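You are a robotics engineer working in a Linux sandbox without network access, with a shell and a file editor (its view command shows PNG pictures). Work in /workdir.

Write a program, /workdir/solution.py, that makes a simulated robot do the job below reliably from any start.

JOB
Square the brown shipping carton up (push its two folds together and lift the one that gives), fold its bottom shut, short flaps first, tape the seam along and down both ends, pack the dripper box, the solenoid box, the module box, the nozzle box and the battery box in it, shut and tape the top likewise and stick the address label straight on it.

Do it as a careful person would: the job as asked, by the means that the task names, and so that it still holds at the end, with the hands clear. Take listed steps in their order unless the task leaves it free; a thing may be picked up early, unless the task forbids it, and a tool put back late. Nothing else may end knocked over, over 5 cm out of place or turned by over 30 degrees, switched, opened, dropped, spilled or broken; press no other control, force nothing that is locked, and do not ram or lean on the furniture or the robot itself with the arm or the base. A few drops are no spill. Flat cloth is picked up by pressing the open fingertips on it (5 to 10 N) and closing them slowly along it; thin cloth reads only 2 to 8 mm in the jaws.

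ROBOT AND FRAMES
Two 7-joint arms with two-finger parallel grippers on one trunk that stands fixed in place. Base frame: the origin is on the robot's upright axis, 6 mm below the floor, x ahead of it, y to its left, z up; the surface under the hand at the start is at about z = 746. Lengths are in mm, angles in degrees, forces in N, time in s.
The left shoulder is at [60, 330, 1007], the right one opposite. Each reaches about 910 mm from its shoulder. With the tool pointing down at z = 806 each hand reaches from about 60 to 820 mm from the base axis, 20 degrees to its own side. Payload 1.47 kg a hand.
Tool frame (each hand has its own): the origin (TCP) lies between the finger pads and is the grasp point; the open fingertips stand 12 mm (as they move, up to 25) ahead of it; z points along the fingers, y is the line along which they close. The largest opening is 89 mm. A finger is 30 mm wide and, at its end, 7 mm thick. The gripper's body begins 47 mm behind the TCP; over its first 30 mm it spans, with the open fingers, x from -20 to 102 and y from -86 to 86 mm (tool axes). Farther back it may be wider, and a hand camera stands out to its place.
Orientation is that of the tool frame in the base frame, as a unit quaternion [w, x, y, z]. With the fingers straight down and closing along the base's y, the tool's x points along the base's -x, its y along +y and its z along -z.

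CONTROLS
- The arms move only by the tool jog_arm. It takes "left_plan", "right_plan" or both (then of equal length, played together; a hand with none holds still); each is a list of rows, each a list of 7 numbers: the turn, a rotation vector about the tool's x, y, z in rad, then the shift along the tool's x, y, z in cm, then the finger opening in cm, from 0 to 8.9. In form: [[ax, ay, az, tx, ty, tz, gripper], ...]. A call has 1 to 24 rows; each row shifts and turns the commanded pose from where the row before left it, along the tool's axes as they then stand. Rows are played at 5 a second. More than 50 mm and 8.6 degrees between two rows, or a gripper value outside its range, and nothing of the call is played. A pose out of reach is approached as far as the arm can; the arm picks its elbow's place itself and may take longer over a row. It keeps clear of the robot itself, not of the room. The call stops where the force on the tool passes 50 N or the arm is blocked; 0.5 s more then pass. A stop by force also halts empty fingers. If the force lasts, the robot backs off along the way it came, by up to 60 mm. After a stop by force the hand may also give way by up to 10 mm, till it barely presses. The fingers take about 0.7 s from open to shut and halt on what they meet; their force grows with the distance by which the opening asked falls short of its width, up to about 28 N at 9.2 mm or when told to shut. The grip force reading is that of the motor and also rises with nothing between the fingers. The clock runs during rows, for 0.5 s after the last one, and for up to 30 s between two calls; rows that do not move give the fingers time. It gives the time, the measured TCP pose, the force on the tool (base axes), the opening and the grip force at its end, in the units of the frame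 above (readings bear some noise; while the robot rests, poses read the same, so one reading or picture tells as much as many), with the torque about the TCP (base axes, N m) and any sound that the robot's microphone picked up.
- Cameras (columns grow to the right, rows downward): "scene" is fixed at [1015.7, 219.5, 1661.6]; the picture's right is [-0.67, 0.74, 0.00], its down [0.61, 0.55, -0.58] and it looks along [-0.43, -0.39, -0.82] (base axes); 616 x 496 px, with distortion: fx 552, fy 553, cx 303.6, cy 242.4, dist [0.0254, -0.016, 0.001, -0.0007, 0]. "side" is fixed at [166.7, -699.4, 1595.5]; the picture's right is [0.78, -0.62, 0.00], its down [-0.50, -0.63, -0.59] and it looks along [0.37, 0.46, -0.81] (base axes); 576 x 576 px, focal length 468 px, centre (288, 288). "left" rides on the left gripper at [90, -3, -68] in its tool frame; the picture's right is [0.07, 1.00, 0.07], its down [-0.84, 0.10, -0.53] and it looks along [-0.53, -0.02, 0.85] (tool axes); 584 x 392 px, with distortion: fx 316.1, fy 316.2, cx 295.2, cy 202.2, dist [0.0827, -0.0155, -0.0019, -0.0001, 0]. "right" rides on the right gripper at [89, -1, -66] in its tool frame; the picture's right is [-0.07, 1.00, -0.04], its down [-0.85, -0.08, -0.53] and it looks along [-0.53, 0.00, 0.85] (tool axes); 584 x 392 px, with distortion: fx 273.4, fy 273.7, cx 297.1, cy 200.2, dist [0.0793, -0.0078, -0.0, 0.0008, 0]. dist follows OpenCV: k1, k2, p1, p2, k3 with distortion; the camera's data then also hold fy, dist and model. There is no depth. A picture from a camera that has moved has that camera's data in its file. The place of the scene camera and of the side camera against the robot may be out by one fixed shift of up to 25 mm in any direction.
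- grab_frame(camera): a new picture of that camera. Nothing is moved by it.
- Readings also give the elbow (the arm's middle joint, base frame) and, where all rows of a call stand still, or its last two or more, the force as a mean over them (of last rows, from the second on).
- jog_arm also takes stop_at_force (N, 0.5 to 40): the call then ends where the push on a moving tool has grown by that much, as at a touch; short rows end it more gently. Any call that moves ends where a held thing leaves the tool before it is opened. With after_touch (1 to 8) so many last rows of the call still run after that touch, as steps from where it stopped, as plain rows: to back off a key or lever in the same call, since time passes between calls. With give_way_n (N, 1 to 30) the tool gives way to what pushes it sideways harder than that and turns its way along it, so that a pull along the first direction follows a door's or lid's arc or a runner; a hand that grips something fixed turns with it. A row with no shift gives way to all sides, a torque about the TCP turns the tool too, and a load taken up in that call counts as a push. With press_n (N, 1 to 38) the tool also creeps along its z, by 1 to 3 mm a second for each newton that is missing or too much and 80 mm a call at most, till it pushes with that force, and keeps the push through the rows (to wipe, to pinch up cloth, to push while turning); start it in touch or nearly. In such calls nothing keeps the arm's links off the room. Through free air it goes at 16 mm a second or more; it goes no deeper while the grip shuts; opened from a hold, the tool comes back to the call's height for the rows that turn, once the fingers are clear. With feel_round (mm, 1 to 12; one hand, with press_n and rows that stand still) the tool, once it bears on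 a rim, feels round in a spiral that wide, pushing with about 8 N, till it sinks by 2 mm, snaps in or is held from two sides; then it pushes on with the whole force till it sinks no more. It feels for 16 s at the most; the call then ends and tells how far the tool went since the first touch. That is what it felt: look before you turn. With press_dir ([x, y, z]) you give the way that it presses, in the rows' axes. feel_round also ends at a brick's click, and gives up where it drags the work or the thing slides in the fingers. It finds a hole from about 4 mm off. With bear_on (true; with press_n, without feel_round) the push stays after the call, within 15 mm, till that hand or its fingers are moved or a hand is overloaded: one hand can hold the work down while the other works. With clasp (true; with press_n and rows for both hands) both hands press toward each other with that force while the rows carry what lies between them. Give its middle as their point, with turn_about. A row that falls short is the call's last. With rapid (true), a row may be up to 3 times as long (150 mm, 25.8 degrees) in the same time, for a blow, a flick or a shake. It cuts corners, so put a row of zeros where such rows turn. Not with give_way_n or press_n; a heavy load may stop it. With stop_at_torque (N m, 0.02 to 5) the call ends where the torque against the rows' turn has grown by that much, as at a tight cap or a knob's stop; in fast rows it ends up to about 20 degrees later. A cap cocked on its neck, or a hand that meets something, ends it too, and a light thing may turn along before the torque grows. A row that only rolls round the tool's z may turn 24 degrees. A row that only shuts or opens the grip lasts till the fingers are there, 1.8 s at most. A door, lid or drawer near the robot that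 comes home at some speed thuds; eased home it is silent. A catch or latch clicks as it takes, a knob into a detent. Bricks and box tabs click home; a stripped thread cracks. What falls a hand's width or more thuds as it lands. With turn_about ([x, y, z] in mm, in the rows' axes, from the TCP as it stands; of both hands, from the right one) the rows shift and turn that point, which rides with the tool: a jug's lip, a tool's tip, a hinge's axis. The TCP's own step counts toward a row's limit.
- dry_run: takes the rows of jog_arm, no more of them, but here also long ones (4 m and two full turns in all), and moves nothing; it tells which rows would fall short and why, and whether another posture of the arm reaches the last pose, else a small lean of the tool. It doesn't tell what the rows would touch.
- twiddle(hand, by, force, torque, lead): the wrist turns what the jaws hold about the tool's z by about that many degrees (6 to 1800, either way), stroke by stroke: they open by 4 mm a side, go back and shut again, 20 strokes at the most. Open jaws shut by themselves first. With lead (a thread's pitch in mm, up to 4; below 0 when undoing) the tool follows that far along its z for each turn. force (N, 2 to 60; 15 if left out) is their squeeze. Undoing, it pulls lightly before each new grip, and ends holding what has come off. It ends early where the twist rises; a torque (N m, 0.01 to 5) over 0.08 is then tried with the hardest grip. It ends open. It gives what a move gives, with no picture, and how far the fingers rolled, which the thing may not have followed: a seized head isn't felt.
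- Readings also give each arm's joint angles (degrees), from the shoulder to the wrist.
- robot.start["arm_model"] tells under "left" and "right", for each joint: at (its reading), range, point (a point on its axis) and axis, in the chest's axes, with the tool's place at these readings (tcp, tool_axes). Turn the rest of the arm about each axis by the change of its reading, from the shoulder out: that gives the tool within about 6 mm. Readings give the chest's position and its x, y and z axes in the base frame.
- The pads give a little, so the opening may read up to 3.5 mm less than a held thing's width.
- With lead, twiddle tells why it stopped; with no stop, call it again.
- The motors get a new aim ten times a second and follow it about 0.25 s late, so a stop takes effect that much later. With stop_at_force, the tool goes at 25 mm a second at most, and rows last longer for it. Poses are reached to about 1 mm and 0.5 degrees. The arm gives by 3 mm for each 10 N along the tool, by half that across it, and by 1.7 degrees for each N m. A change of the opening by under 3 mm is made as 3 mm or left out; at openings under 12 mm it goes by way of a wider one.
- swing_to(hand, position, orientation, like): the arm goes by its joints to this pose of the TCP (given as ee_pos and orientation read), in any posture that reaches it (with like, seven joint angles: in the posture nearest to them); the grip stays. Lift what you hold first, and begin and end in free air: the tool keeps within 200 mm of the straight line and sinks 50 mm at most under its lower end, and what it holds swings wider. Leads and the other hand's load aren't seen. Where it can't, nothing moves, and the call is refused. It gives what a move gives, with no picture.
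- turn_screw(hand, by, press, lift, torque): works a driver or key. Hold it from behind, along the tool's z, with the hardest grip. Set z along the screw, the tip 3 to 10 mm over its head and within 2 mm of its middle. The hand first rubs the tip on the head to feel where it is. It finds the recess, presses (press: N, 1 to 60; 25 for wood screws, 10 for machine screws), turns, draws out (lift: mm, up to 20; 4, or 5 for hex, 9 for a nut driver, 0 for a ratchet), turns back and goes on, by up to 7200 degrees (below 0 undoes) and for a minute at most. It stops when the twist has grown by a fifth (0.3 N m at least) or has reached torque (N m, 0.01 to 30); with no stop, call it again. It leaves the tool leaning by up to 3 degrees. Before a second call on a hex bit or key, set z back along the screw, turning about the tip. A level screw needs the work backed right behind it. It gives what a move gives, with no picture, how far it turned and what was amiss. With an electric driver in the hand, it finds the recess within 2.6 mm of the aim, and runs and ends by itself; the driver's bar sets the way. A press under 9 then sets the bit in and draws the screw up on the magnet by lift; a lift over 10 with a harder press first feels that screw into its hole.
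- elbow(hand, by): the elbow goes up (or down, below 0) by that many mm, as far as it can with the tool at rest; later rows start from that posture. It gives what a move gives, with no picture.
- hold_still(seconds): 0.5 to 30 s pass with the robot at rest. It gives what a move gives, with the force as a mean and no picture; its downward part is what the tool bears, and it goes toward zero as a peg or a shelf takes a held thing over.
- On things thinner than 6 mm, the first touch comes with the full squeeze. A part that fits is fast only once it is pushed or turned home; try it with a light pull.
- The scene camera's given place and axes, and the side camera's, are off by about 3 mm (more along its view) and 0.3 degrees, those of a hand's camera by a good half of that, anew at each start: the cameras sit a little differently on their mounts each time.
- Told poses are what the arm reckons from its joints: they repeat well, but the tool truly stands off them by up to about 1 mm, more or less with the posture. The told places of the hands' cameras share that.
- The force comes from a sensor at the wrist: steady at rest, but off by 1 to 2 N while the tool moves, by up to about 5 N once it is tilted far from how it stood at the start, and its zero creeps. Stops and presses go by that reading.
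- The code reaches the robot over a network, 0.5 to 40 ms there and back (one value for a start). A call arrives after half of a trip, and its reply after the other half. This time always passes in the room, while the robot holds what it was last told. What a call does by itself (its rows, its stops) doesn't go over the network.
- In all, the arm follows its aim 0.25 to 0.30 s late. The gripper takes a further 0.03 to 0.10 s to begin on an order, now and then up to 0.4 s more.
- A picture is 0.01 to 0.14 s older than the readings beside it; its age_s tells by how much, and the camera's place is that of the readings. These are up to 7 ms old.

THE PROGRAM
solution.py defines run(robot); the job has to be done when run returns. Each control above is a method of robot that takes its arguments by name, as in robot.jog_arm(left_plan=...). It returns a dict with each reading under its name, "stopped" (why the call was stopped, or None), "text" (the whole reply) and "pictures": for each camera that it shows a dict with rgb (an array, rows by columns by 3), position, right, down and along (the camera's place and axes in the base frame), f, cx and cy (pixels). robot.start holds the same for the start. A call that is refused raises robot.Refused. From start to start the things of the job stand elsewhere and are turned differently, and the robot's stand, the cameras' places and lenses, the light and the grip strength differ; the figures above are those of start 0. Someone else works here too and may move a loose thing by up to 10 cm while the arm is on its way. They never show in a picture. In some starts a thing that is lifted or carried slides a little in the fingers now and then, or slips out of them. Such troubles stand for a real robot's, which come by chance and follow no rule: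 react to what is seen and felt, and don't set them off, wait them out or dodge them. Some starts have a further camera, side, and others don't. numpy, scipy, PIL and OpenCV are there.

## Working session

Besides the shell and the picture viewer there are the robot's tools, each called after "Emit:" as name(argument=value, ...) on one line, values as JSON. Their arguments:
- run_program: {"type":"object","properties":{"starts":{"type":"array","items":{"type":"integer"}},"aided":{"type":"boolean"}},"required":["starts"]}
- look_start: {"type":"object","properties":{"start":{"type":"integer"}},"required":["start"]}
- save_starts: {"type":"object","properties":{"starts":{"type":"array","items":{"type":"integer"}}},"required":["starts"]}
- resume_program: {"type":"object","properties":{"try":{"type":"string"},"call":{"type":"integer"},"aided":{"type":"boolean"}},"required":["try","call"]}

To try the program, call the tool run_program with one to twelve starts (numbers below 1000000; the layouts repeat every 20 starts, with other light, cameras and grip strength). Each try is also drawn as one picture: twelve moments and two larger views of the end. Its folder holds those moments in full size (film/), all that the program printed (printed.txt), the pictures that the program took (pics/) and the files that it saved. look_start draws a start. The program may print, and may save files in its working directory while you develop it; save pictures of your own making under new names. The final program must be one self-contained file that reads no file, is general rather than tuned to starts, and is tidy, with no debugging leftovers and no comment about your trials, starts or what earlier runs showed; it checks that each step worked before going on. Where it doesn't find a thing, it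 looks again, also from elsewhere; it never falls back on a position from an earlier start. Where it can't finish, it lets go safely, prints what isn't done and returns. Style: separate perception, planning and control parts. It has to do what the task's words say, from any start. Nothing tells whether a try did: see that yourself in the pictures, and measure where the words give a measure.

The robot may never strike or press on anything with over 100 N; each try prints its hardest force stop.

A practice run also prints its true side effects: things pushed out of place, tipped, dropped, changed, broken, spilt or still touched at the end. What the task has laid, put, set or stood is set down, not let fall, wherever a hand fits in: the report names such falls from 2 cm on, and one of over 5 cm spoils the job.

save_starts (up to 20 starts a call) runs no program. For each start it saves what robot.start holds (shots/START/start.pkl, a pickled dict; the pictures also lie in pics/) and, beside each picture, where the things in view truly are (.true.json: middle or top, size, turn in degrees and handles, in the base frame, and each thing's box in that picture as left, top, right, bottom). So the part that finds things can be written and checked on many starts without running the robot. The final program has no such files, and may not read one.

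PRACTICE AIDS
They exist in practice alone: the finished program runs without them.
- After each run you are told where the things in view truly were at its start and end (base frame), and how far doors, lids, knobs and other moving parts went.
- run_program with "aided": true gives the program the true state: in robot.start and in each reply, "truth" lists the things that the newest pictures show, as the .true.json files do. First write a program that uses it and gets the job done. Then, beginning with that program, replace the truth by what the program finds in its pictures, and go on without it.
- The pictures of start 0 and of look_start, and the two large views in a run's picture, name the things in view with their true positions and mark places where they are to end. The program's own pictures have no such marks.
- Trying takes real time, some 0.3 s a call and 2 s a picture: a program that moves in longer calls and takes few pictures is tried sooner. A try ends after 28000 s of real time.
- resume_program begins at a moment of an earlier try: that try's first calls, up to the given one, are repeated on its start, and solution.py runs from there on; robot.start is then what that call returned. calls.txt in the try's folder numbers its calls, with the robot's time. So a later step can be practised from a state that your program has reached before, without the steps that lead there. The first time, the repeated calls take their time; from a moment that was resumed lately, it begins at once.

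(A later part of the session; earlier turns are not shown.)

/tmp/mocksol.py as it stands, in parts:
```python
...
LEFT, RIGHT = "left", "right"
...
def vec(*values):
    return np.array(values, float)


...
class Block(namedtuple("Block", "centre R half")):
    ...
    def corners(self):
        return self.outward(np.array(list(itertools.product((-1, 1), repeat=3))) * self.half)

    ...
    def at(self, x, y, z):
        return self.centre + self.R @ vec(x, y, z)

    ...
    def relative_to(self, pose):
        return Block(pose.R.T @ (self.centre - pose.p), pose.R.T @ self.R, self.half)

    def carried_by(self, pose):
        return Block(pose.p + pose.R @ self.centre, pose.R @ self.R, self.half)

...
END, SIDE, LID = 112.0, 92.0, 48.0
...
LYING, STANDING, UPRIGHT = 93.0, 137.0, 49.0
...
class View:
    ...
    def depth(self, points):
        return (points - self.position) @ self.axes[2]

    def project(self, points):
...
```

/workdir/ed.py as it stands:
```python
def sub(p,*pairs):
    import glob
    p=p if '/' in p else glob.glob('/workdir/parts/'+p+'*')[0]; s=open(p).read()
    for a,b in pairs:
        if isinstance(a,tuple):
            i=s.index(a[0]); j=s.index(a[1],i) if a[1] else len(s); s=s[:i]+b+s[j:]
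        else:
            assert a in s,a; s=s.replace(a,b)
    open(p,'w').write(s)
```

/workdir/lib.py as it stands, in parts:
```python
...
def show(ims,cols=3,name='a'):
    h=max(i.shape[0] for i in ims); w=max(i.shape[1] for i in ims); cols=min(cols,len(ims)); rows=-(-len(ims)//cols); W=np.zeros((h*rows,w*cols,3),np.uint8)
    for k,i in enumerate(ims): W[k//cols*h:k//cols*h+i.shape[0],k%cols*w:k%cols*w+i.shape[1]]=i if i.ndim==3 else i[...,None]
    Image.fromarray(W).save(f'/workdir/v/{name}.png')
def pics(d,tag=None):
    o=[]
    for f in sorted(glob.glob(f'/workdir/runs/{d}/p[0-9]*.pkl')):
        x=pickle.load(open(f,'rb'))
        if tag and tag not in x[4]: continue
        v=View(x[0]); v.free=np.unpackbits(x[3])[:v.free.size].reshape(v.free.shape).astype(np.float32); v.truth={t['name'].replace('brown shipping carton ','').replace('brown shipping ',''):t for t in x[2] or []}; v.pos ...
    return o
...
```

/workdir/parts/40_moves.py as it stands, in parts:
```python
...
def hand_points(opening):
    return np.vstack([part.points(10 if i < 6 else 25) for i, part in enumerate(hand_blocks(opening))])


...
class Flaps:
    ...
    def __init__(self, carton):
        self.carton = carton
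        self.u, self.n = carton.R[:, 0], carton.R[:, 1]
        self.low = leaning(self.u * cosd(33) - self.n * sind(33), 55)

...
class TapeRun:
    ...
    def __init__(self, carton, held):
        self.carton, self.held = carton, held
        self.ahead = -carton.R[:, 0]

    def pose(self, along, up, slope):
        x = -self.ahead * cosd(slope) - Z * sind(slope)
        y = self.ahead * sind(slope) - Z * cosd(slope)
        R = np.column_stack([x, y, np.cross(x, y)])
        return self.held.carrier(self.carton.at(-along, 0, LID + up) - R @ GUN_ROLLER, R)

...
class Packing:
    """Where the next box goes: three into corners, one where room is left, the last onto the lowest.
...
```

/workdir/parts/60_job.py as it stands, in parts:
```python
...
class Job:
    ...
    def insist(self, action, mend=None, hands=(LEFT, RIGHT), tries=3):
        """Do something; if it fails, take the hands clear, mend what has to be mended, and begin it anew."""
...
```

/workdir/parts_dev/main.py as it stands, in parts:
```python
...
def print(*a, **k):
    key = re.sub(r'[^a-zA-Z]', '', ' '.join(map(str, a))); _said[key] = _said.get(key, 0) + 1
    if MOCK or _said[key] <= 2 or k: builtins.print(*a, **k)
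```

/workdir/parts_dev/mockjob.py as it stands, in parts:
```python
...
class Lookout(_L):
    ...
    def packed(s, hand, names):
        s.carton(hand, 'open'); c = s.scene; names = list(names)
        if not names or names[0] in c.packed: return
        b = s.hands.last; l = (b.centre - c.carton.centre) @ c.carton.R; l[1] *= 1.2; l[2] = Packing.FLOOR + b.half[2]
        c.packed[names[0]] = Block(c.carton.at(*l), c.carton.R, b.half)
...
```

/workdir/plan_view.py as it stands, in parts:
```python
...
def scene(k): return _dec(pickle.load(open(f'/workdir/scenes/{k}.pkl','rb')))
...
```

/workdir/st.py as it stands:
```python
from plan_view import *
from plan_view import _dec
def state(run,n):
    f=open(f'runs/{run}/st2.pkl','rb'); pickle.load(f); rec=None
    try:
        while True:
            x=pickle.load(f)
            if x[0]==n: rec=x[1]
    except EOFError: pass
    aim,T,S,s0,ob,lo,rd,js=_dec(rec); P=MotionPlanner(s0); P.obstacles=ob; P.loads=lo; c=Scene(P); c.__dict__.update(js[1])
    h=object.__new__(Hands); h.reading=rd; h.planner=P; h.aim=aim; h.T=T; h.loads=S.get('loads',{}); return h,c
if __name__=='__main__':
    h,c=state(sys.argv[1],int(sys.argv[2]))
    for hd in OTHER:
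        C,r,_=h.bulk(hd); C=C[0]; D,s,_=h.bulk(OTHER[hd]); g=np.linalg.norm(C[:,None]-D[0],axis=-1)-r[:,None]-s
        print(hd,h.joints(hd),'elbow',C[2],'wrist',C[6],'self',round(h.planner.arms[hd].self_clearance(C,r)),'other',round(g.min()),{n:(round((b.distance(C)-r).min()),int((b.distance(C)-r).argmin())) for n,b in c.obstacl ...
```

```bash
cd /workdir && sed -n 1,59p parts/45_scene.py; sed -n '/# ---- the boxes/,$p' parts/45_scene.py; python3 - <<'EOF'
from st import *
vs=[v for v in pics('078_start68','') if 'p0285' in v.file or 'p0302' in v.file]
o=[]
for v in vs:
    n=int(v.file.split('/p')[-1][:4]); h,c=state('078_start68',n+1); C=c.carton; im=cv2.resize(v.rgb.copy(),None,fx=1.4,fy=1.4)
    for z in (STANDING-3,):
        p=v.project(np.array([C.at(x*(END-10),y*(SIDE-10),z) for x,y in ((1,1),(1,-1),(-1,-1),(-1,1))]))*1.4
        cv2.polylines(im,[p.astype(np.int32)],True,(255,0,0),1)
    o.append(im)
show(o,2)
for n in (280,288):
    h,c=state('078_start68',n); C=c.carton; P=h.pose(LEFT); pts=(P.p+hand_points(48)@P.R.T-C.centre)@C.R; b=h.loads[LEFT]; bx=(b.source.relative_to(b.grasp).carried_by(P).corners()-C.centre)@C.R
    low=pts[pts[:,2]<STANDING+5]; print(n,low.min(0) if len(low) else None, bx.round(0).tolist(), {k.split('carton')[-1]:t['now'] for k,t in h.T.items() if 'top flap' in k}, (vec(*h.T['dripper box']['centre'])-C.centre)@C.R, h.T['dripper box']['size'] if 'size' in h.T['dripper box'] else '', bx.mean(0), b.source.half*2)
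EOF
```

```text
NEAR_CARTON = ("carton", "bench")
NEAR_LABEL = ("label", "feeder", "bench")
NEAR_THINGS = (*NEAR_CARTON, "gun", "feeder", "label", *BOX_SIZES)
BEST_PLACE = vec(480, -165, -80)        # x, y and yaw at which the two arms work best on the carton
FLIPS = [{LEFT: left, RIGHT: right} for left in (1, -1) for right in (1, -1)]


def least(margins):
    """The least of some margins; they are worked out only as long as none rules the matter out."""
    result = np.inf
    for margin in margins:
        result = min(result, margin)
        if result <= 0:
            break
    return result


def first_good(rated, enough=16):
    """Of some pairs of a margin and a choice, the first with enough margin, or else the one with the most."""
    best = 0, None
    for pair in rated:
        best = max(best, pair, key=score_of)
        if best[0] >= enough:
            break
    return best


def ranked(rated, enough=12):
    """The choices that have any margin: first those with enough, in their order."""
    return [choice for margin, choice in sorted(rated, key=lambda pair: -min(pair[0], enough)) if margin > 0]


def chosen(rated, wanted, enough=14):
    margin, choice = first_good(rated, enough)
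    if margin <= 0:
        raise Failed(f"there is no {wanted}")
    return choice


class Scene:
    """What is known about the things on the bench, and the choices of places and grips that follow from it."""

    def __init__(self, planner):
        self.planner, self.obstacles = planner, planner.obstacles
        self.level = self.bench = self.carton = None
        self.packed = {}

    def things(self, *left_out):
        """The blocks of what stands on and around the bench."""
        shapes = {"gun": gun_blocks, "label": label_blocks}
        return [part for name, block in self.obstacles.items() if name not in ("bench", "mast", *left_out)
                for part in (shapes[name](block) if name in shapes else [block])]

    def carton_bulk(self, carton, shut=False):
        height = carton.centre[2] - self.level
        width, top = (STANDING, SIDE + 2) if abs(height - LYING) < 10 else (SIDE + 4, LID if shut else STANDING)
        return spanning((-END - 4, END + 4), (-width, width), (-height, top), carton.centre, carton.R)

    # ---- the boxes ----

    def setting(self, hand, held):
        """The margin with which a hand can set a held box into the carton, and its path."""
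        return first_good(((min(suiting, self.planner.margin(hand, path, NEAR_CARTON)), path)
                           for suiting, path in Packing(self.carton, self.packed).paths(held)), 12)

    def packing_holds(self, box):
        """Margins, each with a hand, its lean and its offset, with which a box can be set into the carton."""
        holds = itertools.product(((0, 1), (12, -1), (0, 0), (-10, 0), (20, -1), (22, 0)), OTHER)
        return [(self.setting(hand, box.relative_to(box_grasp(box, 0, *hold)))[0], hand, hold) for hold, hand in holds]

    def packing_grips(self, name, box, holds):
        """Margins, each with a hand and its grip, for taking a box from where it lies into the carton."""
        for margin, hand, hold in holds:
            for grasp in with_room([box_grasp(box, turn, *hold) for turn in (0, 180) if margin > 0], self.things(name)):
                yield min(margin, self.planner.margin(hand, from_above(grasp), NEAR_THINGS)), (hand, grasp)

    def boxes_in_the_way(self):
        """The names of the boxes that lie at the best place for the carton, the nearest first."""
        place = placed(BEST_PLACE, self.level, BEST_PLACE[2], vec(END, SIDE, LID))
        gaps = {name: place.distance(self.obstacles[name].centre) for name in BOX_SIZES}
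        return sorted((name for name in gaps if gaps[name] < 110), key=gaps.get)

    def relay(self, name, box, holds, near):
        """A hand, its grip and its last pose, to move a box to a spot near a point from which it can be taken for packing."""
        grasps = [box_grasp(box, turn, lean, offset) for lean in (0, 25, 45, 60) for turn in (0, 180, 90, 270) for offset in (0, -1, 1)]
        grips = [(hand, grasp) for grasp in with_room(grasps, self.things(name)) for hand in OTHER
                 if self.planner.margin(hand, from_above(grasp), NEAR_THINGS) > 4]
        spots = free_spots(self.bench, self.things(name), near, 62)

        def rated():
            for spot in spread_out(spots, spots[0], 80, lambda _: True, 8) if grips and len(spots) else ():
                for turn in (0, 45, -45, 90, -90):
                    goal = placed(spot, box.centre[2], box.yaw + turn, box.half)
                    ease = first_good(self.packing_grips(name, goal, holds), 10)[0]
                    for hand, grasp in grips if ease > 3 else ():
                        pose = box.relative_to(grasp).carrier(goal.centre, goal.R, grasp.g)
                        if hand_gap([pose], self.things(name)) > 5:
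                            yield min(ease, self.planner.margin(hand, from_above(pose), NEAR_THINGS)), (hand, grasp, pose)

        return chosen(rated(), f"way to get hold of the {name} box", 8)

    # ---- the label ----

    def label_paths(self, carton):
        """Margins, each with the way to a grip by which the label can be taken and laid on a carton."""
        planner = self.planner.supposing(carton=carton, **dict.fromkeys(BOX_SIZES))
        for flip in (1, -1):
            laying = max(planner.margin(LEFT, Labelling(carton, side, flip).path(), NEAR_CARTON) for side in (-1, 1))
            for pitch in (14, 22, 30, 38) if laying > 0 else ():
                path = label_path(self.obstacles["label"], pitch, flip)
                yield min(laying, planner.margin(LEFT, path, NEAR_LABEL)), path


280 None [[-103.0, 29.0, 133.0], [-103.0, 12.0, 168.0], [-102.0, 73.0, 155.0], [-102.0, 56.0, 190.0], [-24.0, 28.0, 133.0], [-24.0, 11.0, 168.0], [-24.0, 72.0, 155.0], [-24.0, 55.0, 190.0]] {'back top flap': 1.1, 'right top flap': 0.0, 'front top flap': -1.0, 'left top flap': 1.1} [-65.7  42.8 160.4] [79.0, 49.0, 40.0] [-63.4  42.1 161.5] [78.3 49.  39.2]
288 None [[-103.0, 28.0, 132.0], [-102.0, 11.0, 167.0], [-102.0, 72.0, 153.0], [-102.0, 55.0, 189.0], [-24.0, 28.0, 131.0], [-24.0, 11.0, 167.0], [-24.0, 72.0, 153.0], [-24.0, 55.0, 188.0]] {'back top flap': 1.1, 'right top flap': 0.0, 'front top flap': -1.0, 'left top flap': 0.6} [-64.8  42.3 159.4] [79.0, 49.0, 40.0] [-63.2  41.6 160.1] [78.3 49.  39.2]
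```

View /workdir/v/a.png

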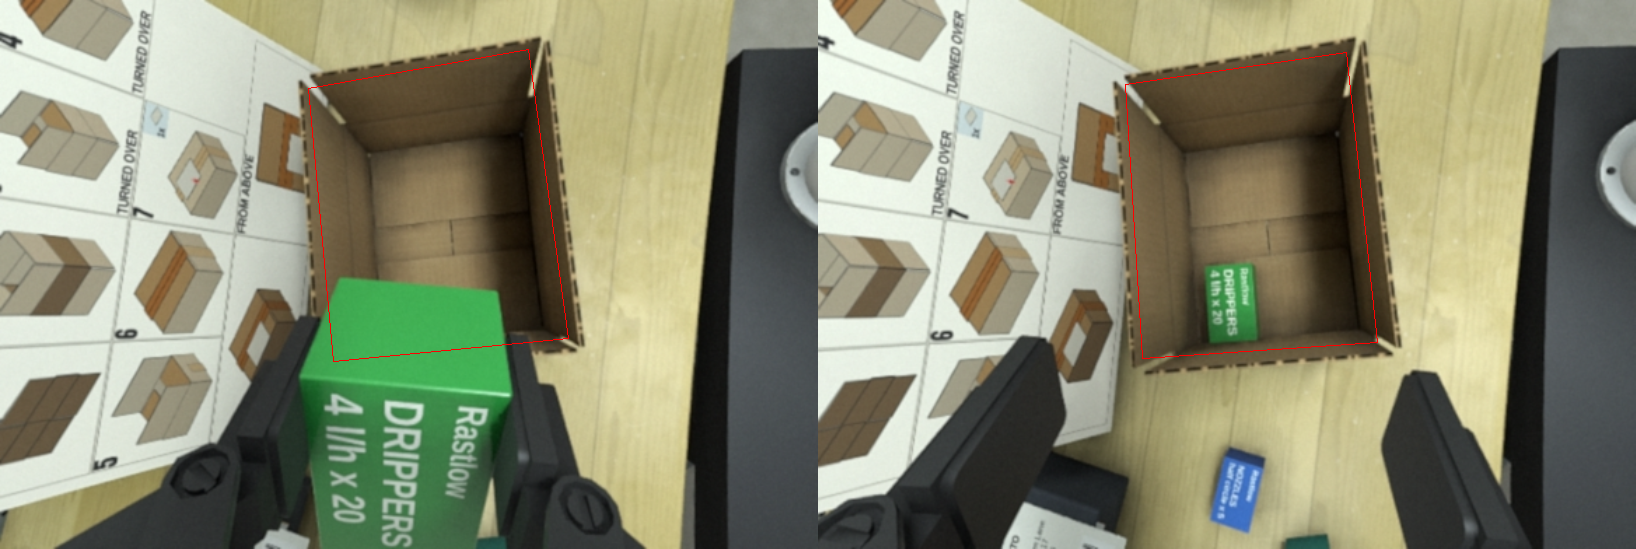

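```bash
cd /workdir && grep -n "ROOM" parts/*.py parts_dev/*.py | cut -c1-60; python3 - <<'EOF'
from ed import sub
sub('40',("    ends = (30, 15) if goal","    ends = (30,) if goal"),
("    FLOOR, ROOM = 6 - LID, vec(END - 10, SIDE - 10)\n\n    def __init__(self, carton, packed):\n","    FLOOR = 6 - LID\n\n    def __init__(self, carton, packed, spare):\n        self.room = END - 10 - spare\n"),
("self.ROOM[0] - half[0]\n","self.room - 3 - half[0]\n"),
("-self.ROOM[0] - along.min(), self.ROOM[0] - along.max()","-self.room - along.min(), self.room - along.max()"))
sub('45',("        self.packed = {}\n","        self.packed = {}\n        self.spare = 0      # how much farther than usual a box is to stay from the end flaps\n"),
("Packing(self.carton, self.packed).paths","Packing(self.carton, self.packed, self.spare).paths"))
sub('60',("""        if hands.loads:
            self.lookout.packed(""","""        if hands.loads:
            scene.spare += 2.5
            self.lookout.packed("""),
("""        hands, scene = self.hands, self.scene
        self.insist(partial(self.bring_in""","""        hands, scene = self.hands, self.scene
        scene.spare = 0
        self.insist(partial(self.bring_in"""))
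EOF
./b "" && timeout 570 ./mk 60 61 62 63 64 65 66 67 68 69 70 71 72 73 74 75 76 77 78 79 2>&1 | tail -20; grep -h "chose" /tmp/mk6?.txt /tmp/mk7?.txt | awk '{print}' | cut -c1-34 | sort | uniq -c | tr '\n' ';'
```

```text
parts/40_moves.py:356:    FLOOR, ROOM = 6 - LID, vec(END - 1
parts/40_moves.py:369:        taken, corner = [np.sign(self.
parts/40_moves.py:384:        back = self.carton.R[:, 0] * n
75 ok ['left hand out of reach'] 
20 of 20
      1   chose place to work  15 ([405.0,;      1   chose place to work  15 ([480.0,;      2   chose place to work  16 ([480.0,;      1   chose place to work  16 ([525.0,;      1   chose place to work  18 ([465.0,;      2   chose place to work  18 ([480.0,;      1   chose place to work  18 ([525.0,;      1   chose place to work  19 ([465.0,;      1   chose place to work  19 ([480.0,;      1   chose place to work  20 ([480.0,;      2   chose place to work  21 ([465.0,;      4   chose place to work  22 ([480.0,;      1   chose place to work  23 ([450.0,;      1   chose place to work  24 ([465.0,;      1   chose room for the b 6 ;      1   chose room for the b 7 ;      1   chose room for the m 8 ;      1   chose room for the n 5 ;      1   chose room for the n 7 ;      1   chose room for the n 9 ;      1   chose room to square 17 ([442.0,;      1   chose room to square 17 ([461.0,;      1   chose room to square 18 ([411.0,;      1   chose room to square 18 ([505.0,;      1   chose room to square 20 ([456.0,;      1   chose room to square 21 ([547.0,;      1   chose room to square 23 ([475.0,;      1   chose room to square 23 ([480.0,;      1   chose room to square 24 ([482.0,;      1   chose room to square 30 ([525.0,;      1   chose room to turn t 12 ([480.0,;      1   chose room to turn t 13 ([480.0,;      1   chose room to turn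 t 14 ([480.0,;      1   chose room to turn t 15 ([450.0,;      1   chose room to turn t 16 ([435.0,;      1   chose room to turn t 16 ([450.0,;      1   chose room to turn t 16 ([465.0,;      1   chose room to turn t 17 ([465.0,;      1   chose room to turn t 17 ([480.0,;      1   chose room to turn t 18 ([450.0,;      2   chose room to turn t 18 ([525.0,;      1   chose room to turn t 19 ([450.0,;      2   chose room to turn t 19 ([480.0,;      1   chose room to turn t 20 ([480.0,;      1   chose room to turn t 21 ([450.0,;      1   chose room to turn t 22 ([465.0,;      1   chose room to turn t 23 ([450.0,;      1   chose room to turn t 28 ([465.0,;      1   chose way to get hol 10 ;      2   chose way to get hol 12 ;      1   chose way to get hol 13 ;      2   chose way to get hol 16 ;      1   chose way to get hol 20 ;      1   chose way to get hol 27 ;      1   chose way to get hol 49 ;      2   chose way to take th 5 ;      1   chose way to take th 6 ;      3   chose way to take th 7 ;      1   chose way to take th 8 ;      1   chose way to take th 9 ;
```

```bash
cd /workdir; grep -n -B3 -A3 "out of reach" /tmp/mk75.txt | cut -c1-200 | head -20; grep -l "room to turn t 1[23]" /tmp/mk[67]?.txt
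```

```text
7-== #132 cpu7 tape the bottom
8-  chose room to turn t 19 ([480.0, -195.0], -85)
9-== #158 cpu11 turn the carton over
10:#165 {'left hand out of reach': 1}
11:trying again: left hand out of reach
12:#166 {'left hand out of reach': 1}
13-== #179 cpu12 pack the dripper box
14-trying again: the solenoid box has been moved
15-== #202 cpu14 pack the solenoid box
/tmp/mk66.txt
/tmp/mk78.txt
```

Emit:
run_program(starts=[92,64,74,77], aided=true)

```text
start 92: the program ran to its end; ended at 888 s after 550 calls; force stops 0; side effects: none; picture: runs/080_start92/film.png
truly, at the start (base frame, mm): brown shipping carton middle [445.0, -199.0, 737.0], turned -81.0 degrees; dripper box middle [500.0, 181.0, 755.0], turned 100.0 degrees; brown shipping carton inside top [405.0, -205.0, 828.0], turned -81.0 degrees; solenoid box middle [315.0, 210.0, 757.0], turned -20.0 degrees; module box middle [606.0, 209.0, 752.0], turned 7.0 degrees; nozzle box middle [377.0, -42.0, 750.0], turned 116.0 degrees; battery box middle [399.0, 105.0, 746.0], turned -27.0 degrees; address label middle [610.0, 92.0, 810.0], turned -88.0 degrees; label feeder middle [636.0, 92.0, 772.0], turned -88.0 degrees; brown shipping carton left wall middle [442.0, -179.0, 744.0], turned to 2.0 degrees (shut 90.0, open 0.0); brown shipping carton left bottom flap middle [355.0, -192.0, 744.0], turned to 0.0 degrees (shut 90.0, open 0.0); brown shipping carton front bottom flap middle [354.0, -213.0, 737.0], turned to 0.0 degrees (shut 90.0, open 0.0); brown shipping carton left top flap middle [528.0, -166.0, 744.0], turned to 0.0 degrees (shut 90.0, open 0.0); brown shipping carton front top flap middle [535.0, -185.0, 737.0], turned to 0.0 degrees (shut 90.0, open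 0.0); brown shipping carton back wall middle [472.0, -377.0, 747.0], turned to 178.0 degrees (shut 90.0, open 0.0); brown shipping carton back bottom flap middle [381.0, -391.0, 747.0], turned to 0.0 degrees (shut 90.0, open 0.0)
truly, at the end (base frame, mm): brown shipping carton middle [558.0, -186.0, 782.0], turned -75.0 degrees; dripper box middle [510.0, -144.0, 763.0], turned -75.0 degrees; brown shipping carton inside top [469.0, -209.0, 743.0], turned -75.0 degrees; module box middle [431.0, -261.0, 759.0], turned 103.0 degrees; nozzle box middle [527.0, -238.0, 757.0], turned 106.0 degrees; battery box middle [529.0, -239.0, 784.0], turned -75.0 degrees; address label middle [433.0, -222.0, 830.0], turned -166.0 degrees; brown shipping carton left top flap middle [453.0, -146.0, 824.0], turned to 89.9 degrees (shut 90.0, open 0.0); brown shipping carton back top flap middle [425.0, -223.0, 828.0], turned to 90.2 degrees (shut 90.0, open 0.0); brown shipping carton front top flap middle [514.0, -198.0, 828.0], turned to 90.2 degrees (shut 90.0, open 0.0); brown shipping carton right top flap middle [485.0, -275.0, 824.0], turned to 89.9 degrees (shut 90.0, open 0.0); brown shipping carton left wall middle [441.0, -102.0, 782.0], turned to 89.2 degrees (shut 90.0, open 0.0); brown shipping carton back wall middle [381.0, -235.0, 782.0], turned to 90.8 degrees (shut 90.0, open 0.0); brown shipping carton left bottom flap middle [453.0, -146.0, 740.0], turned to 89.7 degrees (shut 90.0, open 0.0); brown shipping carton back bottom flap middle [425.0, -223.0, 737.0], turned to 90.0 degrees (shut 90.0, open 0.0); brown shipping carton right wall middle [497.0, -319.0, 782.0], turned to 89.2 degrees (shut 90.0, open 0.0)
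truly, parts that move: brown shipping carton left wall turns from 90 (shut) to 0 (open) degrees: 2 at the start, 2 to 135 on the way, 89.2 at the end; brown shipping carton left bottom flap turns from 90 (shut) to 0 (open) degrees: 0 at the start, 0 to 116.9 on the way, 89.7 at the end; brown shipping carton front bottom flap turns from 90 (shut) to 0 (open) degrees: 0 at the start, 0 to 90.3 on the way, 90 at the end; brown shipping carton left top flap turns from 90 (shut) to 0 (open) degrees: 0 at the start, 0 to 98.9 on the way, 89.9 at the end; brown shipping carton front top flap turns from 90 (shut) to 0 (open) degrees: 0 at the start, -1.8 to 90.3 on the way, 90.2 at the end; brown shipping carton back wall turns from 90 (shut) to 0 (open) degrees: 178 at the start, 45 to 178 on the way, 90.8 at the end; brown shipping carton back bottom flap turns from 90 (shut) to 0 (open) degrees: 0 at the start, -0.9 to 90.3 on the way, 90 at the end; brown shipping carton right wall turns from 90 (shut) to 0 (open) degrees: 2 at the start, 2 to 135 on the way, 89.2 at the end
#13 surv;   fit tube [0.76] [-11.8  20. ] [ 7.6 -5. ]
#36 squa;   fit open [0.79] [ 4.  11.1] [-0.6  0.5]
#54 stan; #99 fold; #168 {'heard': 'snap'}
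#188 tape; #220 turn; #249 drip; #278 sole; #305 modu; #334 nozz; #365 batt; #403 fold; #464 {'heard': 'snap'}
#483 tape; #548 stic; #550 end, real 1077s cpu 51s

start 64: the program ran to its end; ended at 915 s after 562 calls; force stops 0; side effects: none; picture: runs/080_start64/film.png
truly, at the start (base frame, mm): brown shipping carton middle [393.0, -196.0, 751.0], turned -4.0 degrees; dripper box middle [602.0, 221.0, 769.0], turned 125.0 degrees; brown shipping carton inside top [391.0, -236.0, 842.0], turned -4.0 degrees; solenoid box middle [644.0, 5.0, 772.0], turned 178.0 degrees; module box middle [509.0, 88.0, 766.0], turned -159.0 degrees; nozzle box middle [390.0, 129.0, 764.0], turned -88.0 degrees; battery box middle [464.0, 260.0, 760.0], turned 143.0 degrees; address label middle [725.0, 95.0, 824.0], turned -93.0 degrees; brown shipping carton left wall middle [373.0, -195.0, 758.0], turned to 2.0 degrees (shut 90.0, open 0.0); brown shipping carton left bottom flap middle [368.0, -282.0, 758.0], turned to 0.0 degrees (shut 90.0, open 0.0); brown shipping carton front bottom flap middle [388.0, -287.0, 751.0], turned to 0.0 degrees (shut 90.0, open 0.0); brown shipping carton left top flap middle [379.0, -108.0, 758.0], turned to 0.0 degrees (shut 90.0, open 0.0); brown shipping carton front top flap middle [399.0, -105.0, 751.0], turned to 0.0 degrees (shut 90.0, open 0.0); brown shipping carton back wall middle [573.0, -208.0, 761.0], turned to 178.0 degrees (shut 90.0, open 0.0); brown shipping carton back bottom flap middle [567.0, -299.0, 761.0], turned to 0.0 degrees (shut 90.0, open 0.0); brown shipping carton back top flap middle [579.0, -117.0, 761.0], turned to 0.0 degrees (shut 90.0, open 0.0)
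truly, at the end (base frame, mm): brown shipping carton middle [543.0, -159.0, 796.0], turned -85.0 degrees; dripper box middle [494.0, -111.0, 777.0], turned -89.0 degrees; brown shipping carton inside top [452.0, -167.0, 757.0], turned -85.0 degrees; solenoid box middle [395.0, -117.0, 779.0], turned -85.0 degrees; module box middle [507.0, -226.0, 774.0], turned -84.0 degrees; nozzle box middle [420.0, -228.0, 772.0], turned -86.0 degrees; battery box middle [416.0, -211.0, 798.0], turned -83.0 degrees; address label middle [409.0, -174.0, 844.0], turned -175.0 degrees; brown shipping carton back top flap middle [406.0, -171.0, 842.0], turned to 90.2 degrees (shut 90.0, open 0.0); brown shipping carton left top flap middle [446.0, -101.0, 838.0], turned to 89.9 degrees (shut 90.0, open 0.0); brown shipping carton front top flap middle [498.0, -163.0, 842.0], turned to 90.2 degrees (shut 90.0, open 0.0); brown shipping carton right top flap middle [458.0, -233.0, 838.0], turned to 89.9 degrees (shut 90.0, open 0.0); brown shipping carton left wall middle [442.0, -56.0, 796.0], turned to 90.0 degrees (shut 90.0, open 0.0); brown shipping carton back wall middle [360.0, -175.0, 796.0], turned to 90.0 degrees (shut 90.0, open 0.0); brown shipping carton left bottom flap middle [446.0, -101.0, 754.0], turned to 89.7 degrees (shut 90.0, open 0.0); brown shipping carton back bottom flap middle [406.0, -171.0, 751.0], turned to 90.0 degrees (shut 90.0, open 0.0)
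truly, parts that move: brown shipping carton left wall turns from 90 (shut) to 0 (open) degrees: 2 at the start, 2 to 135 on the way, 90 at the end; brown shipping carton left bottom flap turns from 90 (shut) to 0 (open) degrees: 0 at the start, 0 to 114.8 on the way, 89.7 at the end; brown shipping carton front bottom flap turns from 90 (shut) to 0 (open) degrees: 0 at the start, 0 to 90.3 on the way, 90 at the end; brown shipping carton left top flap turns from 90 (shut) to 0 (open) degrees: 0 at the start, 0 to 97.9 on the way, 89.9 at the end; brown shipping carton front top flap turns from 90 (shut) to 0 (open) degrees: 0 at the start, -1.1 to 90.3 on the way, 90.2 at the end; brown shipping carton back wall turns from 90 (shut) to 0 (open) degrees: 178 at the start, 45 to 178 on the way, 90 at the end; brown shipping carton back bottom flap turns from 90 (shut) to 0 (open) degrees: 0 at the start, 0 to 90.3 on the way, 90 at the end; brown shipping carton back top flap turns from 90 (shut) to 0 (open) degrees: 0 at the start, 0 to 90.3 on the way, 90.2 at the end
#12 surv; #55 squa; #72 stan; #114 fold;   gun [-2.7 -1.   7.6]
#192 {'heard': 'snap'}
#213 tape; #248 turn; #276 drip; #301 sole; #325 modu; #357 nozz;   chose way to take th 5 
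  chose room for the b 5 
#384 batt; #423 fold; #489 {'heard': 'rip, snap, rip'}
#490 {'heard': 'snap'}
#511 tape; #560 stic; #562 end, real 1127s cpu 42s

start 74: the program ran to its end; ended at 855 s after 506 calls; force stops 0; side effects: none; picture: runs/080_start74/film.png
truly, at the start (base frame, mm): brown shipping carton middle [420.0, -149.0, 748.0], turned -71.0 degrees; dripper box middle [375.0, 227.0, 765.0], turned 88.0 degrees; brown shipping carton inside top [383.0, -162.0, 840.0], turned -71.0 degrees; solenoid box middle [579.0, 202.0, 767.0], turned -136.0 degrees; module box middle [621.0, -51.0, 762.0], turned -101.0 degrees; nozzle box middle [380.0, 68.0, 760.0], turned 11.0 degrees; battery box middle [520.0, 55.0, 757.0], turned 84.0 degrees; address label middle [686.0, 91.0, 822.0], turned -99.0 degrees; brown shipping carton back top flap middle [566.0, -289.0, 758.0], turned to 0.0 degrees (shut 90.0, open 0.0); brown shipping carton back wall middle [480.0, -319.0, 758.0], turned to 178.0 degrees (shut 90.0, open 0.0); brown shipping carton back bottom flap middle [394.0, -349.0, 758.0], turned to 0.0 degrees (shut 90.0, open 0.0); leaflet middle [805.0, -334.0, 879.0], turned -99.0 degrees; brown shipping carton front top flap middle [506.0, -119.0, 748.0], turned to 0.0 degrees (shut 90.0, open 0.0); red tape gun middle [392.0, -571.0, 775.0], turned 41.0 degrees; brown shipping carton left top flap middle [496.0, -101.0, 755.0], turned to 0.0 degrees (shut 90.0, open 0.0); brown shipping carton left wall middle [414.0, -130.0, 755.0], turned to 2.0 degrees (shut 90.0, open 0.0)
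truly, at the end (base frame, mm): brown shipping carton middle [543.0, -188.0, 794.0], turned -85.0 degrees; dripper box middle [496.0, -132.0, 772.0], turned -86.0 degrees; brown shipping carton inside top [451.0, -196.0, 754.0], turned -85.0 degrees; solenoid box middle [424.0, -135.0, 774.0], turned 98.0 degrees; module box middle [504.0, -252.0, 769.0], turned -83.0 degrees; nozzle box middle [448.0, -214.0, 767.0], turned 96.0 degrees; battery box middle [450.0, -206.0, 790.0], turned 95.0 degrees; address label middle [408.0, -201.0, 841.0], turned -175.0 degrees; brown shipping carton left top flap middle [446.0, -131.0, 836.0], turned to 89.9 degrees (shut 90.0, open 0.0); brown shipping carton back top flap middle [406.0, -203.0, 839.0], turned to 90.2 degrees (shut 90.0, open 0.0); brown shipping carton front top flap middle [497.0, -192.0, 839.0], turned to 90.2 degrees (shut 90.0, open 0.0); brown shipping carton right top flap middle [456.0, -263.0, 836.0], turned to 89.9 degrees (shut 90.0, open 0.0); brown shipping carton left wall middle [442.0, -86.0, 794.0], turned to 89.1 degrees (shut 90.0, open 0.0); brown shipping carton back wall middle [360.0, -206.0, 794.0], turned to 90.9 degrees (shut 90.0, open 0.0); brown shipping carton left bottom flap middle [446.0, -131.0, 752.0], turned to 89.7 degrees (shut 90.0, open 0.0); brown shipping carton back bottom flap middle [406.0, -203.0, 748.0], turned to 90.0 degrees (shut 90.0, open 0.0)
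truly, parts that move: brown shipping carton back top flap turns from 90 (shut) to 0 (open) degrees: 0 at the start, -0.2 to 90.3 on the way, 90.2 at the end; brown shipping carton back wall turns from 90 (shut) to 0 (open) degrees: 178 at the start, 45 to 178 on the way, 90.9 at the end; brown shipping carton back bottom flap turns from 90 (shut) to 0 (open) degrees: 0 at the start, -1.1 to 90.3 on the way, 90 at the end; brown shipping carton front top flap turns from 90 (shut) to 0 (open) degrees: 0 at the start, -1.6 to 90.3 on the way, 90.2 at the end; brown shipping carton left top flap turns from 90 (shut) to 0 (open) degrees: 0 at the start, 0 to 99 on the way, 89.9 at the end; brown shipping carton left wall turns from 90 (shut) to 0 (open) degrees: 2 at the start, 2 to 135 on the way, 89.1 at the end; brown shipping carton left bottom flap turns from 90 (shut) to 0 (open) degrees: 0 at the start, 0 to 115.2 on the way, 89.7 at the end; brown shipping carton right bottom flap turns from 90 (shut) to 0 (open) degrees: -0 at the start, -0 to 116.4 on the way, 89.7 at the end
#12 surv; #16 swing posture off by 15
#17 swing posture off by 14
#34 squa; #49 stan; #89 fold; #155 {'heard': 'snap'}
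#173 tape; #205 turn; #232 drip; #255 sole; #279 modu; #302 nozz; #327 batt; #370 fold; #435 {'heard': 'snap'}
#451 tape; #504 stic; #506 end, real 1034s cpu 44s

start 77: the program ran to its end; ended at 864 s after 545 calls; force stops 0; side effects: none; picture: runs/080_start77/film.png
truly, at the start (base frame, mm): brown shipping carton middle [410.0, -217.0, 741.0], turned -103.0 degrees; dripper box middle [539.0, 188.0, 760.0], turned -71.0 degrees; brown shipping carton inside top [371.0, -208.0, 833.0], turned -103.0 degrees; solenoid box middle [340.0, 163.0, 762.0], turned 16.0 degrees; module box middle [361.0, -55.0, 757.0], turned 180.0 degrees; nozzle box middle [294.0, 18.0, 755.0], turned -109.0 degrees; battery box middle [498.0, 56.0, 750.0], turned 124.0 degrees; address label middle [620.0, 25.0, 814.0], turned -97.0 degrees; brown shipping carton back wall middle [369.0, -392.0, 751.0], turned to 178.0 degrees (shut 90.0, open 0.0); brown shipping carton back top flap middle [457.0, -413.0, 751.0], turned to 0.0 degrees (shut 90.0, open 0.0); brown shipping carton right wall middle [364.0, -412.0, 744.0], turned to 2.0 degrees (shut 90.0, open 0.0); brown shipping carton right top flap middle [449.0, -432.0, 744.0], turned to -0.0 degrees (shut 90.0, open 0.0); brown shipping carton left wall middle [415.0, -198.0, 748.0], turned to 2.0 degrees (shut 90.0, open 0.0); brown shipping carton left top flap middle [500.0, -218.0, 748.0], turned to 0.0 degrees (shut 90.0, open 0.0); brown shipping carton front top flap middle [499.0, -238.0, 741.0], turned to 0.0 degrees (shut 90.0, open 0.0); brown shipping carton back bottom flap middle [280.0, -371.0, 751.0], turned to 0.0 degrees (shut 90.0, open 0.0)
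truly, at the end (base frame, mm): brown shipping carton middle [588.0, -205.0, 787.0], turned -74.0 degrees; dripper box middle [537.0, -158.0, 767.0], turned 106.0 degrees; brown shipping carton inside top [499.0, -231.0, 747.0], turned -74.0 degrees; solenoid box middle [461.0, -174.0, 769.0], turned -72.0 degrees; module box middle [573.0, -277.0, 764.0], turned -73.0 degrees; nozzle box middle [502.0, -286.0, 762.0], turned -73.0 degrees; battery box middle [504.0, -283.0, 788.0], turned 106.0 degrees; address label middle [458.0, -241.0, 834.0], turned -164.0 degrees; brown shipping carton left top flap middle [479.0, -166.0, 829.0], turned to 89.9 degrees (shut 90.0, open 0.0); brown shipping carton back top flap middle [454.0, -240.0, 832.0], turned to 90.2 degrees (shut 90.0, open 0.0); brown shipping carton front top flap middle [544.0, -218.0, 832.0], turned to 90.2 degrees (shut 90.0, open 0.0); brown shipping carton right top flap middle [518.0, -292.0, 829.0], turned to 89.9 degrees (shut 90.0, open 0.0); brown shipping carton left wall middle [467.0, -122.0, 787.0], turned to 91.2 degrees (shut 90.0, open 0.0); brown shipping carton back wall middle [410.0, -253.0, 787.0], turned to 88.8 degrees (shut 90.0, open 0.0); brown shipping carton left bottom flap middle [479.0, -166.0, 745.0], turned to 89.7 degrees (shut 90.0, open 0.0); brown shipping carton back bottom flap middle [454.0, -240.0, 741.0], turned to 90.0 degrees (shut 90.0, open 0.0)
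truly, parts that move: brown shipping carton back wall turns from 90 (shut) to 0 (open) degrees: 178 at the start, 45 to 178 on the way, 88.8 at the end; brown shipping carton back top flap turns from 90 (shut) to 0 (open) degrees: 0 at the start, 0 to 90.3 on the way, 90.2 at the end; brown shipping carton right wall turns from 90 (shut) to 0 (open) degrees: 2 at the start, 2 to 135 on the way, 91.2 at the end; brown shipping carton right top flap turns from 90 (shut) to 0 (open) degrees: -0 at the start, -0.3 to 99.1 on the way, 89.9 at the end; brown shipping carton left wall turns from 90 (shut) to 0 (open) degrees: 2 at the start, 2 to 135 on the way, 91.2 at the end; brown shipping carton left top flap turns from 90 (shut) to 0 (open) degrees: 0 at the start, 0 to 100.6 on the way, 89.9 at the end; brown shipping carton front top flap turns from 90 (shut) to 0 (open) degrees: 0 at the start, -1.5 to 90.3 on the way, 90.2 at the end; brown shipping carton back bottom flap turns from 90 (shut) to 0 (open) degrees: 0 at the start, -1.3 to 90.3 on the way, 90 at the end
#13 surv; #30 squa; #49 stan; #93 fold; #160 {'heard': 'snap'}
#178 tape; #214 turn; #244 drip; #273 sole; #298 modu; #321 nozz; #343 batt; #382 fold; #449 {'heard': 'snap'}
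#471 tape; #543 stic; #545 end, real 1080s cpu 44s
```

```bash
cd /workdir; ls runs/080_start77 runs/080_start77/film | head -40 | tr '\n' ' '
```

```text
(no output)
```

View /workdir/runs/080_start77/film.png

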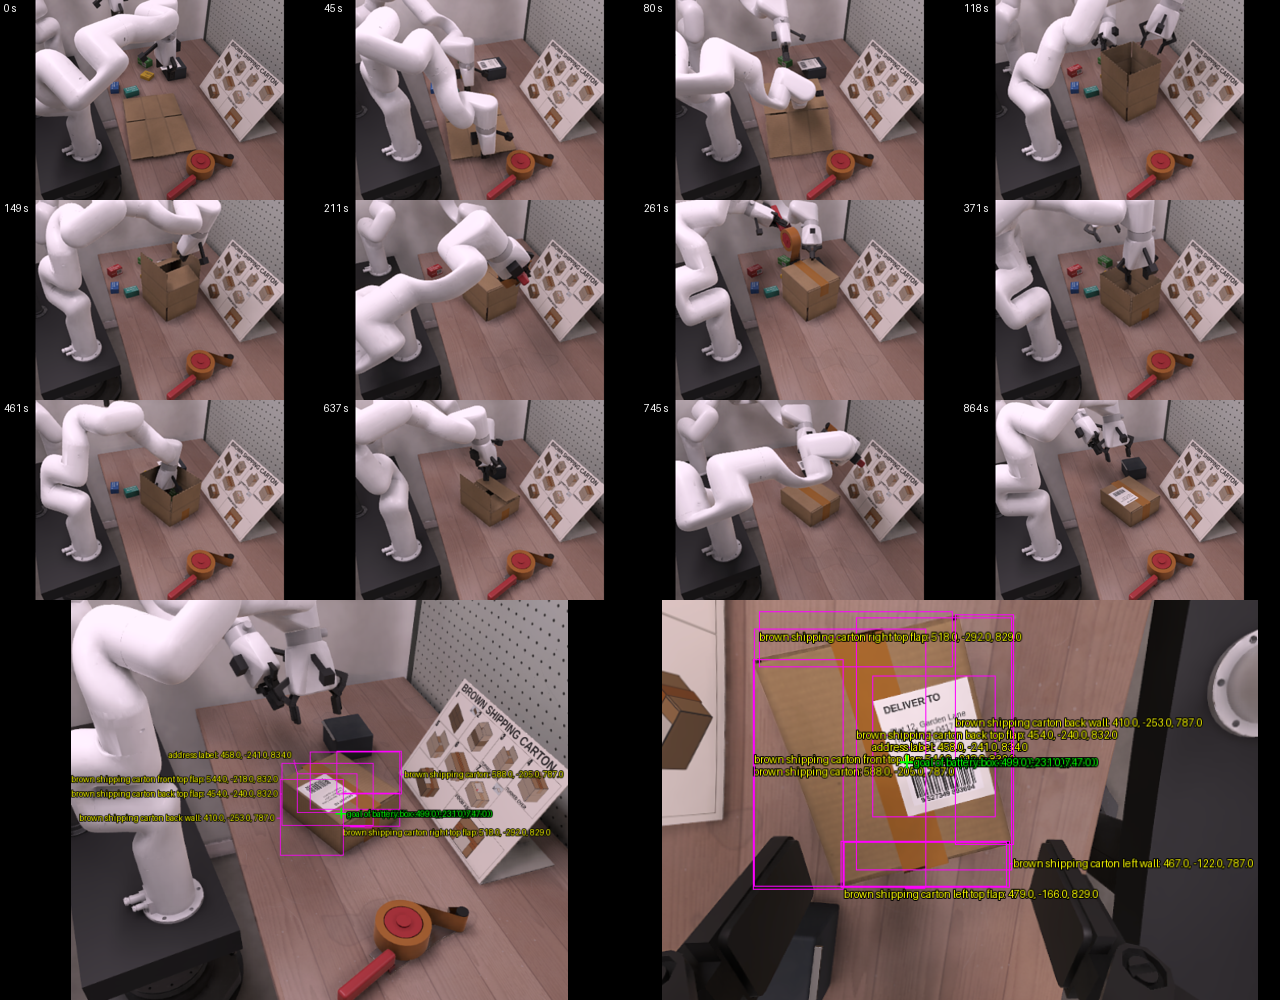

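```bash
cd /workdir && python3 - <<'EOF'
from st import *
best=[]
for d in ('080_start77','080_start74','080_start64','080_start92','079_start60','079_start67'):
    h,c=state(d,100); b=c.obstacles['leaflet']
    for v in pics(d,''):
        P=b.corners(); px=v.project(b.centre+ (P-b.centre)*0.7)
        if (v.depth(P)>50).all() and (px>0).all() and (px<(584,392)).all(): best.append((np.prod(np.ptp(px,axis=0)),v.file,v,px))
best.sort(key=lambda x:-x[0]); o=[]
for s,f,v,px in best[:2]:
    print(f); o.append(cv2.resize(v.rgb,None,fx=1.6,fy=1.6,interpolation=cv2.INTER_CUBIC))
show(o,2)
EOF
```

```text
/workdir/runs/080_start77/p0321_right.pkl
/workdir/runs/080_start77/p0343_right.pkl
```

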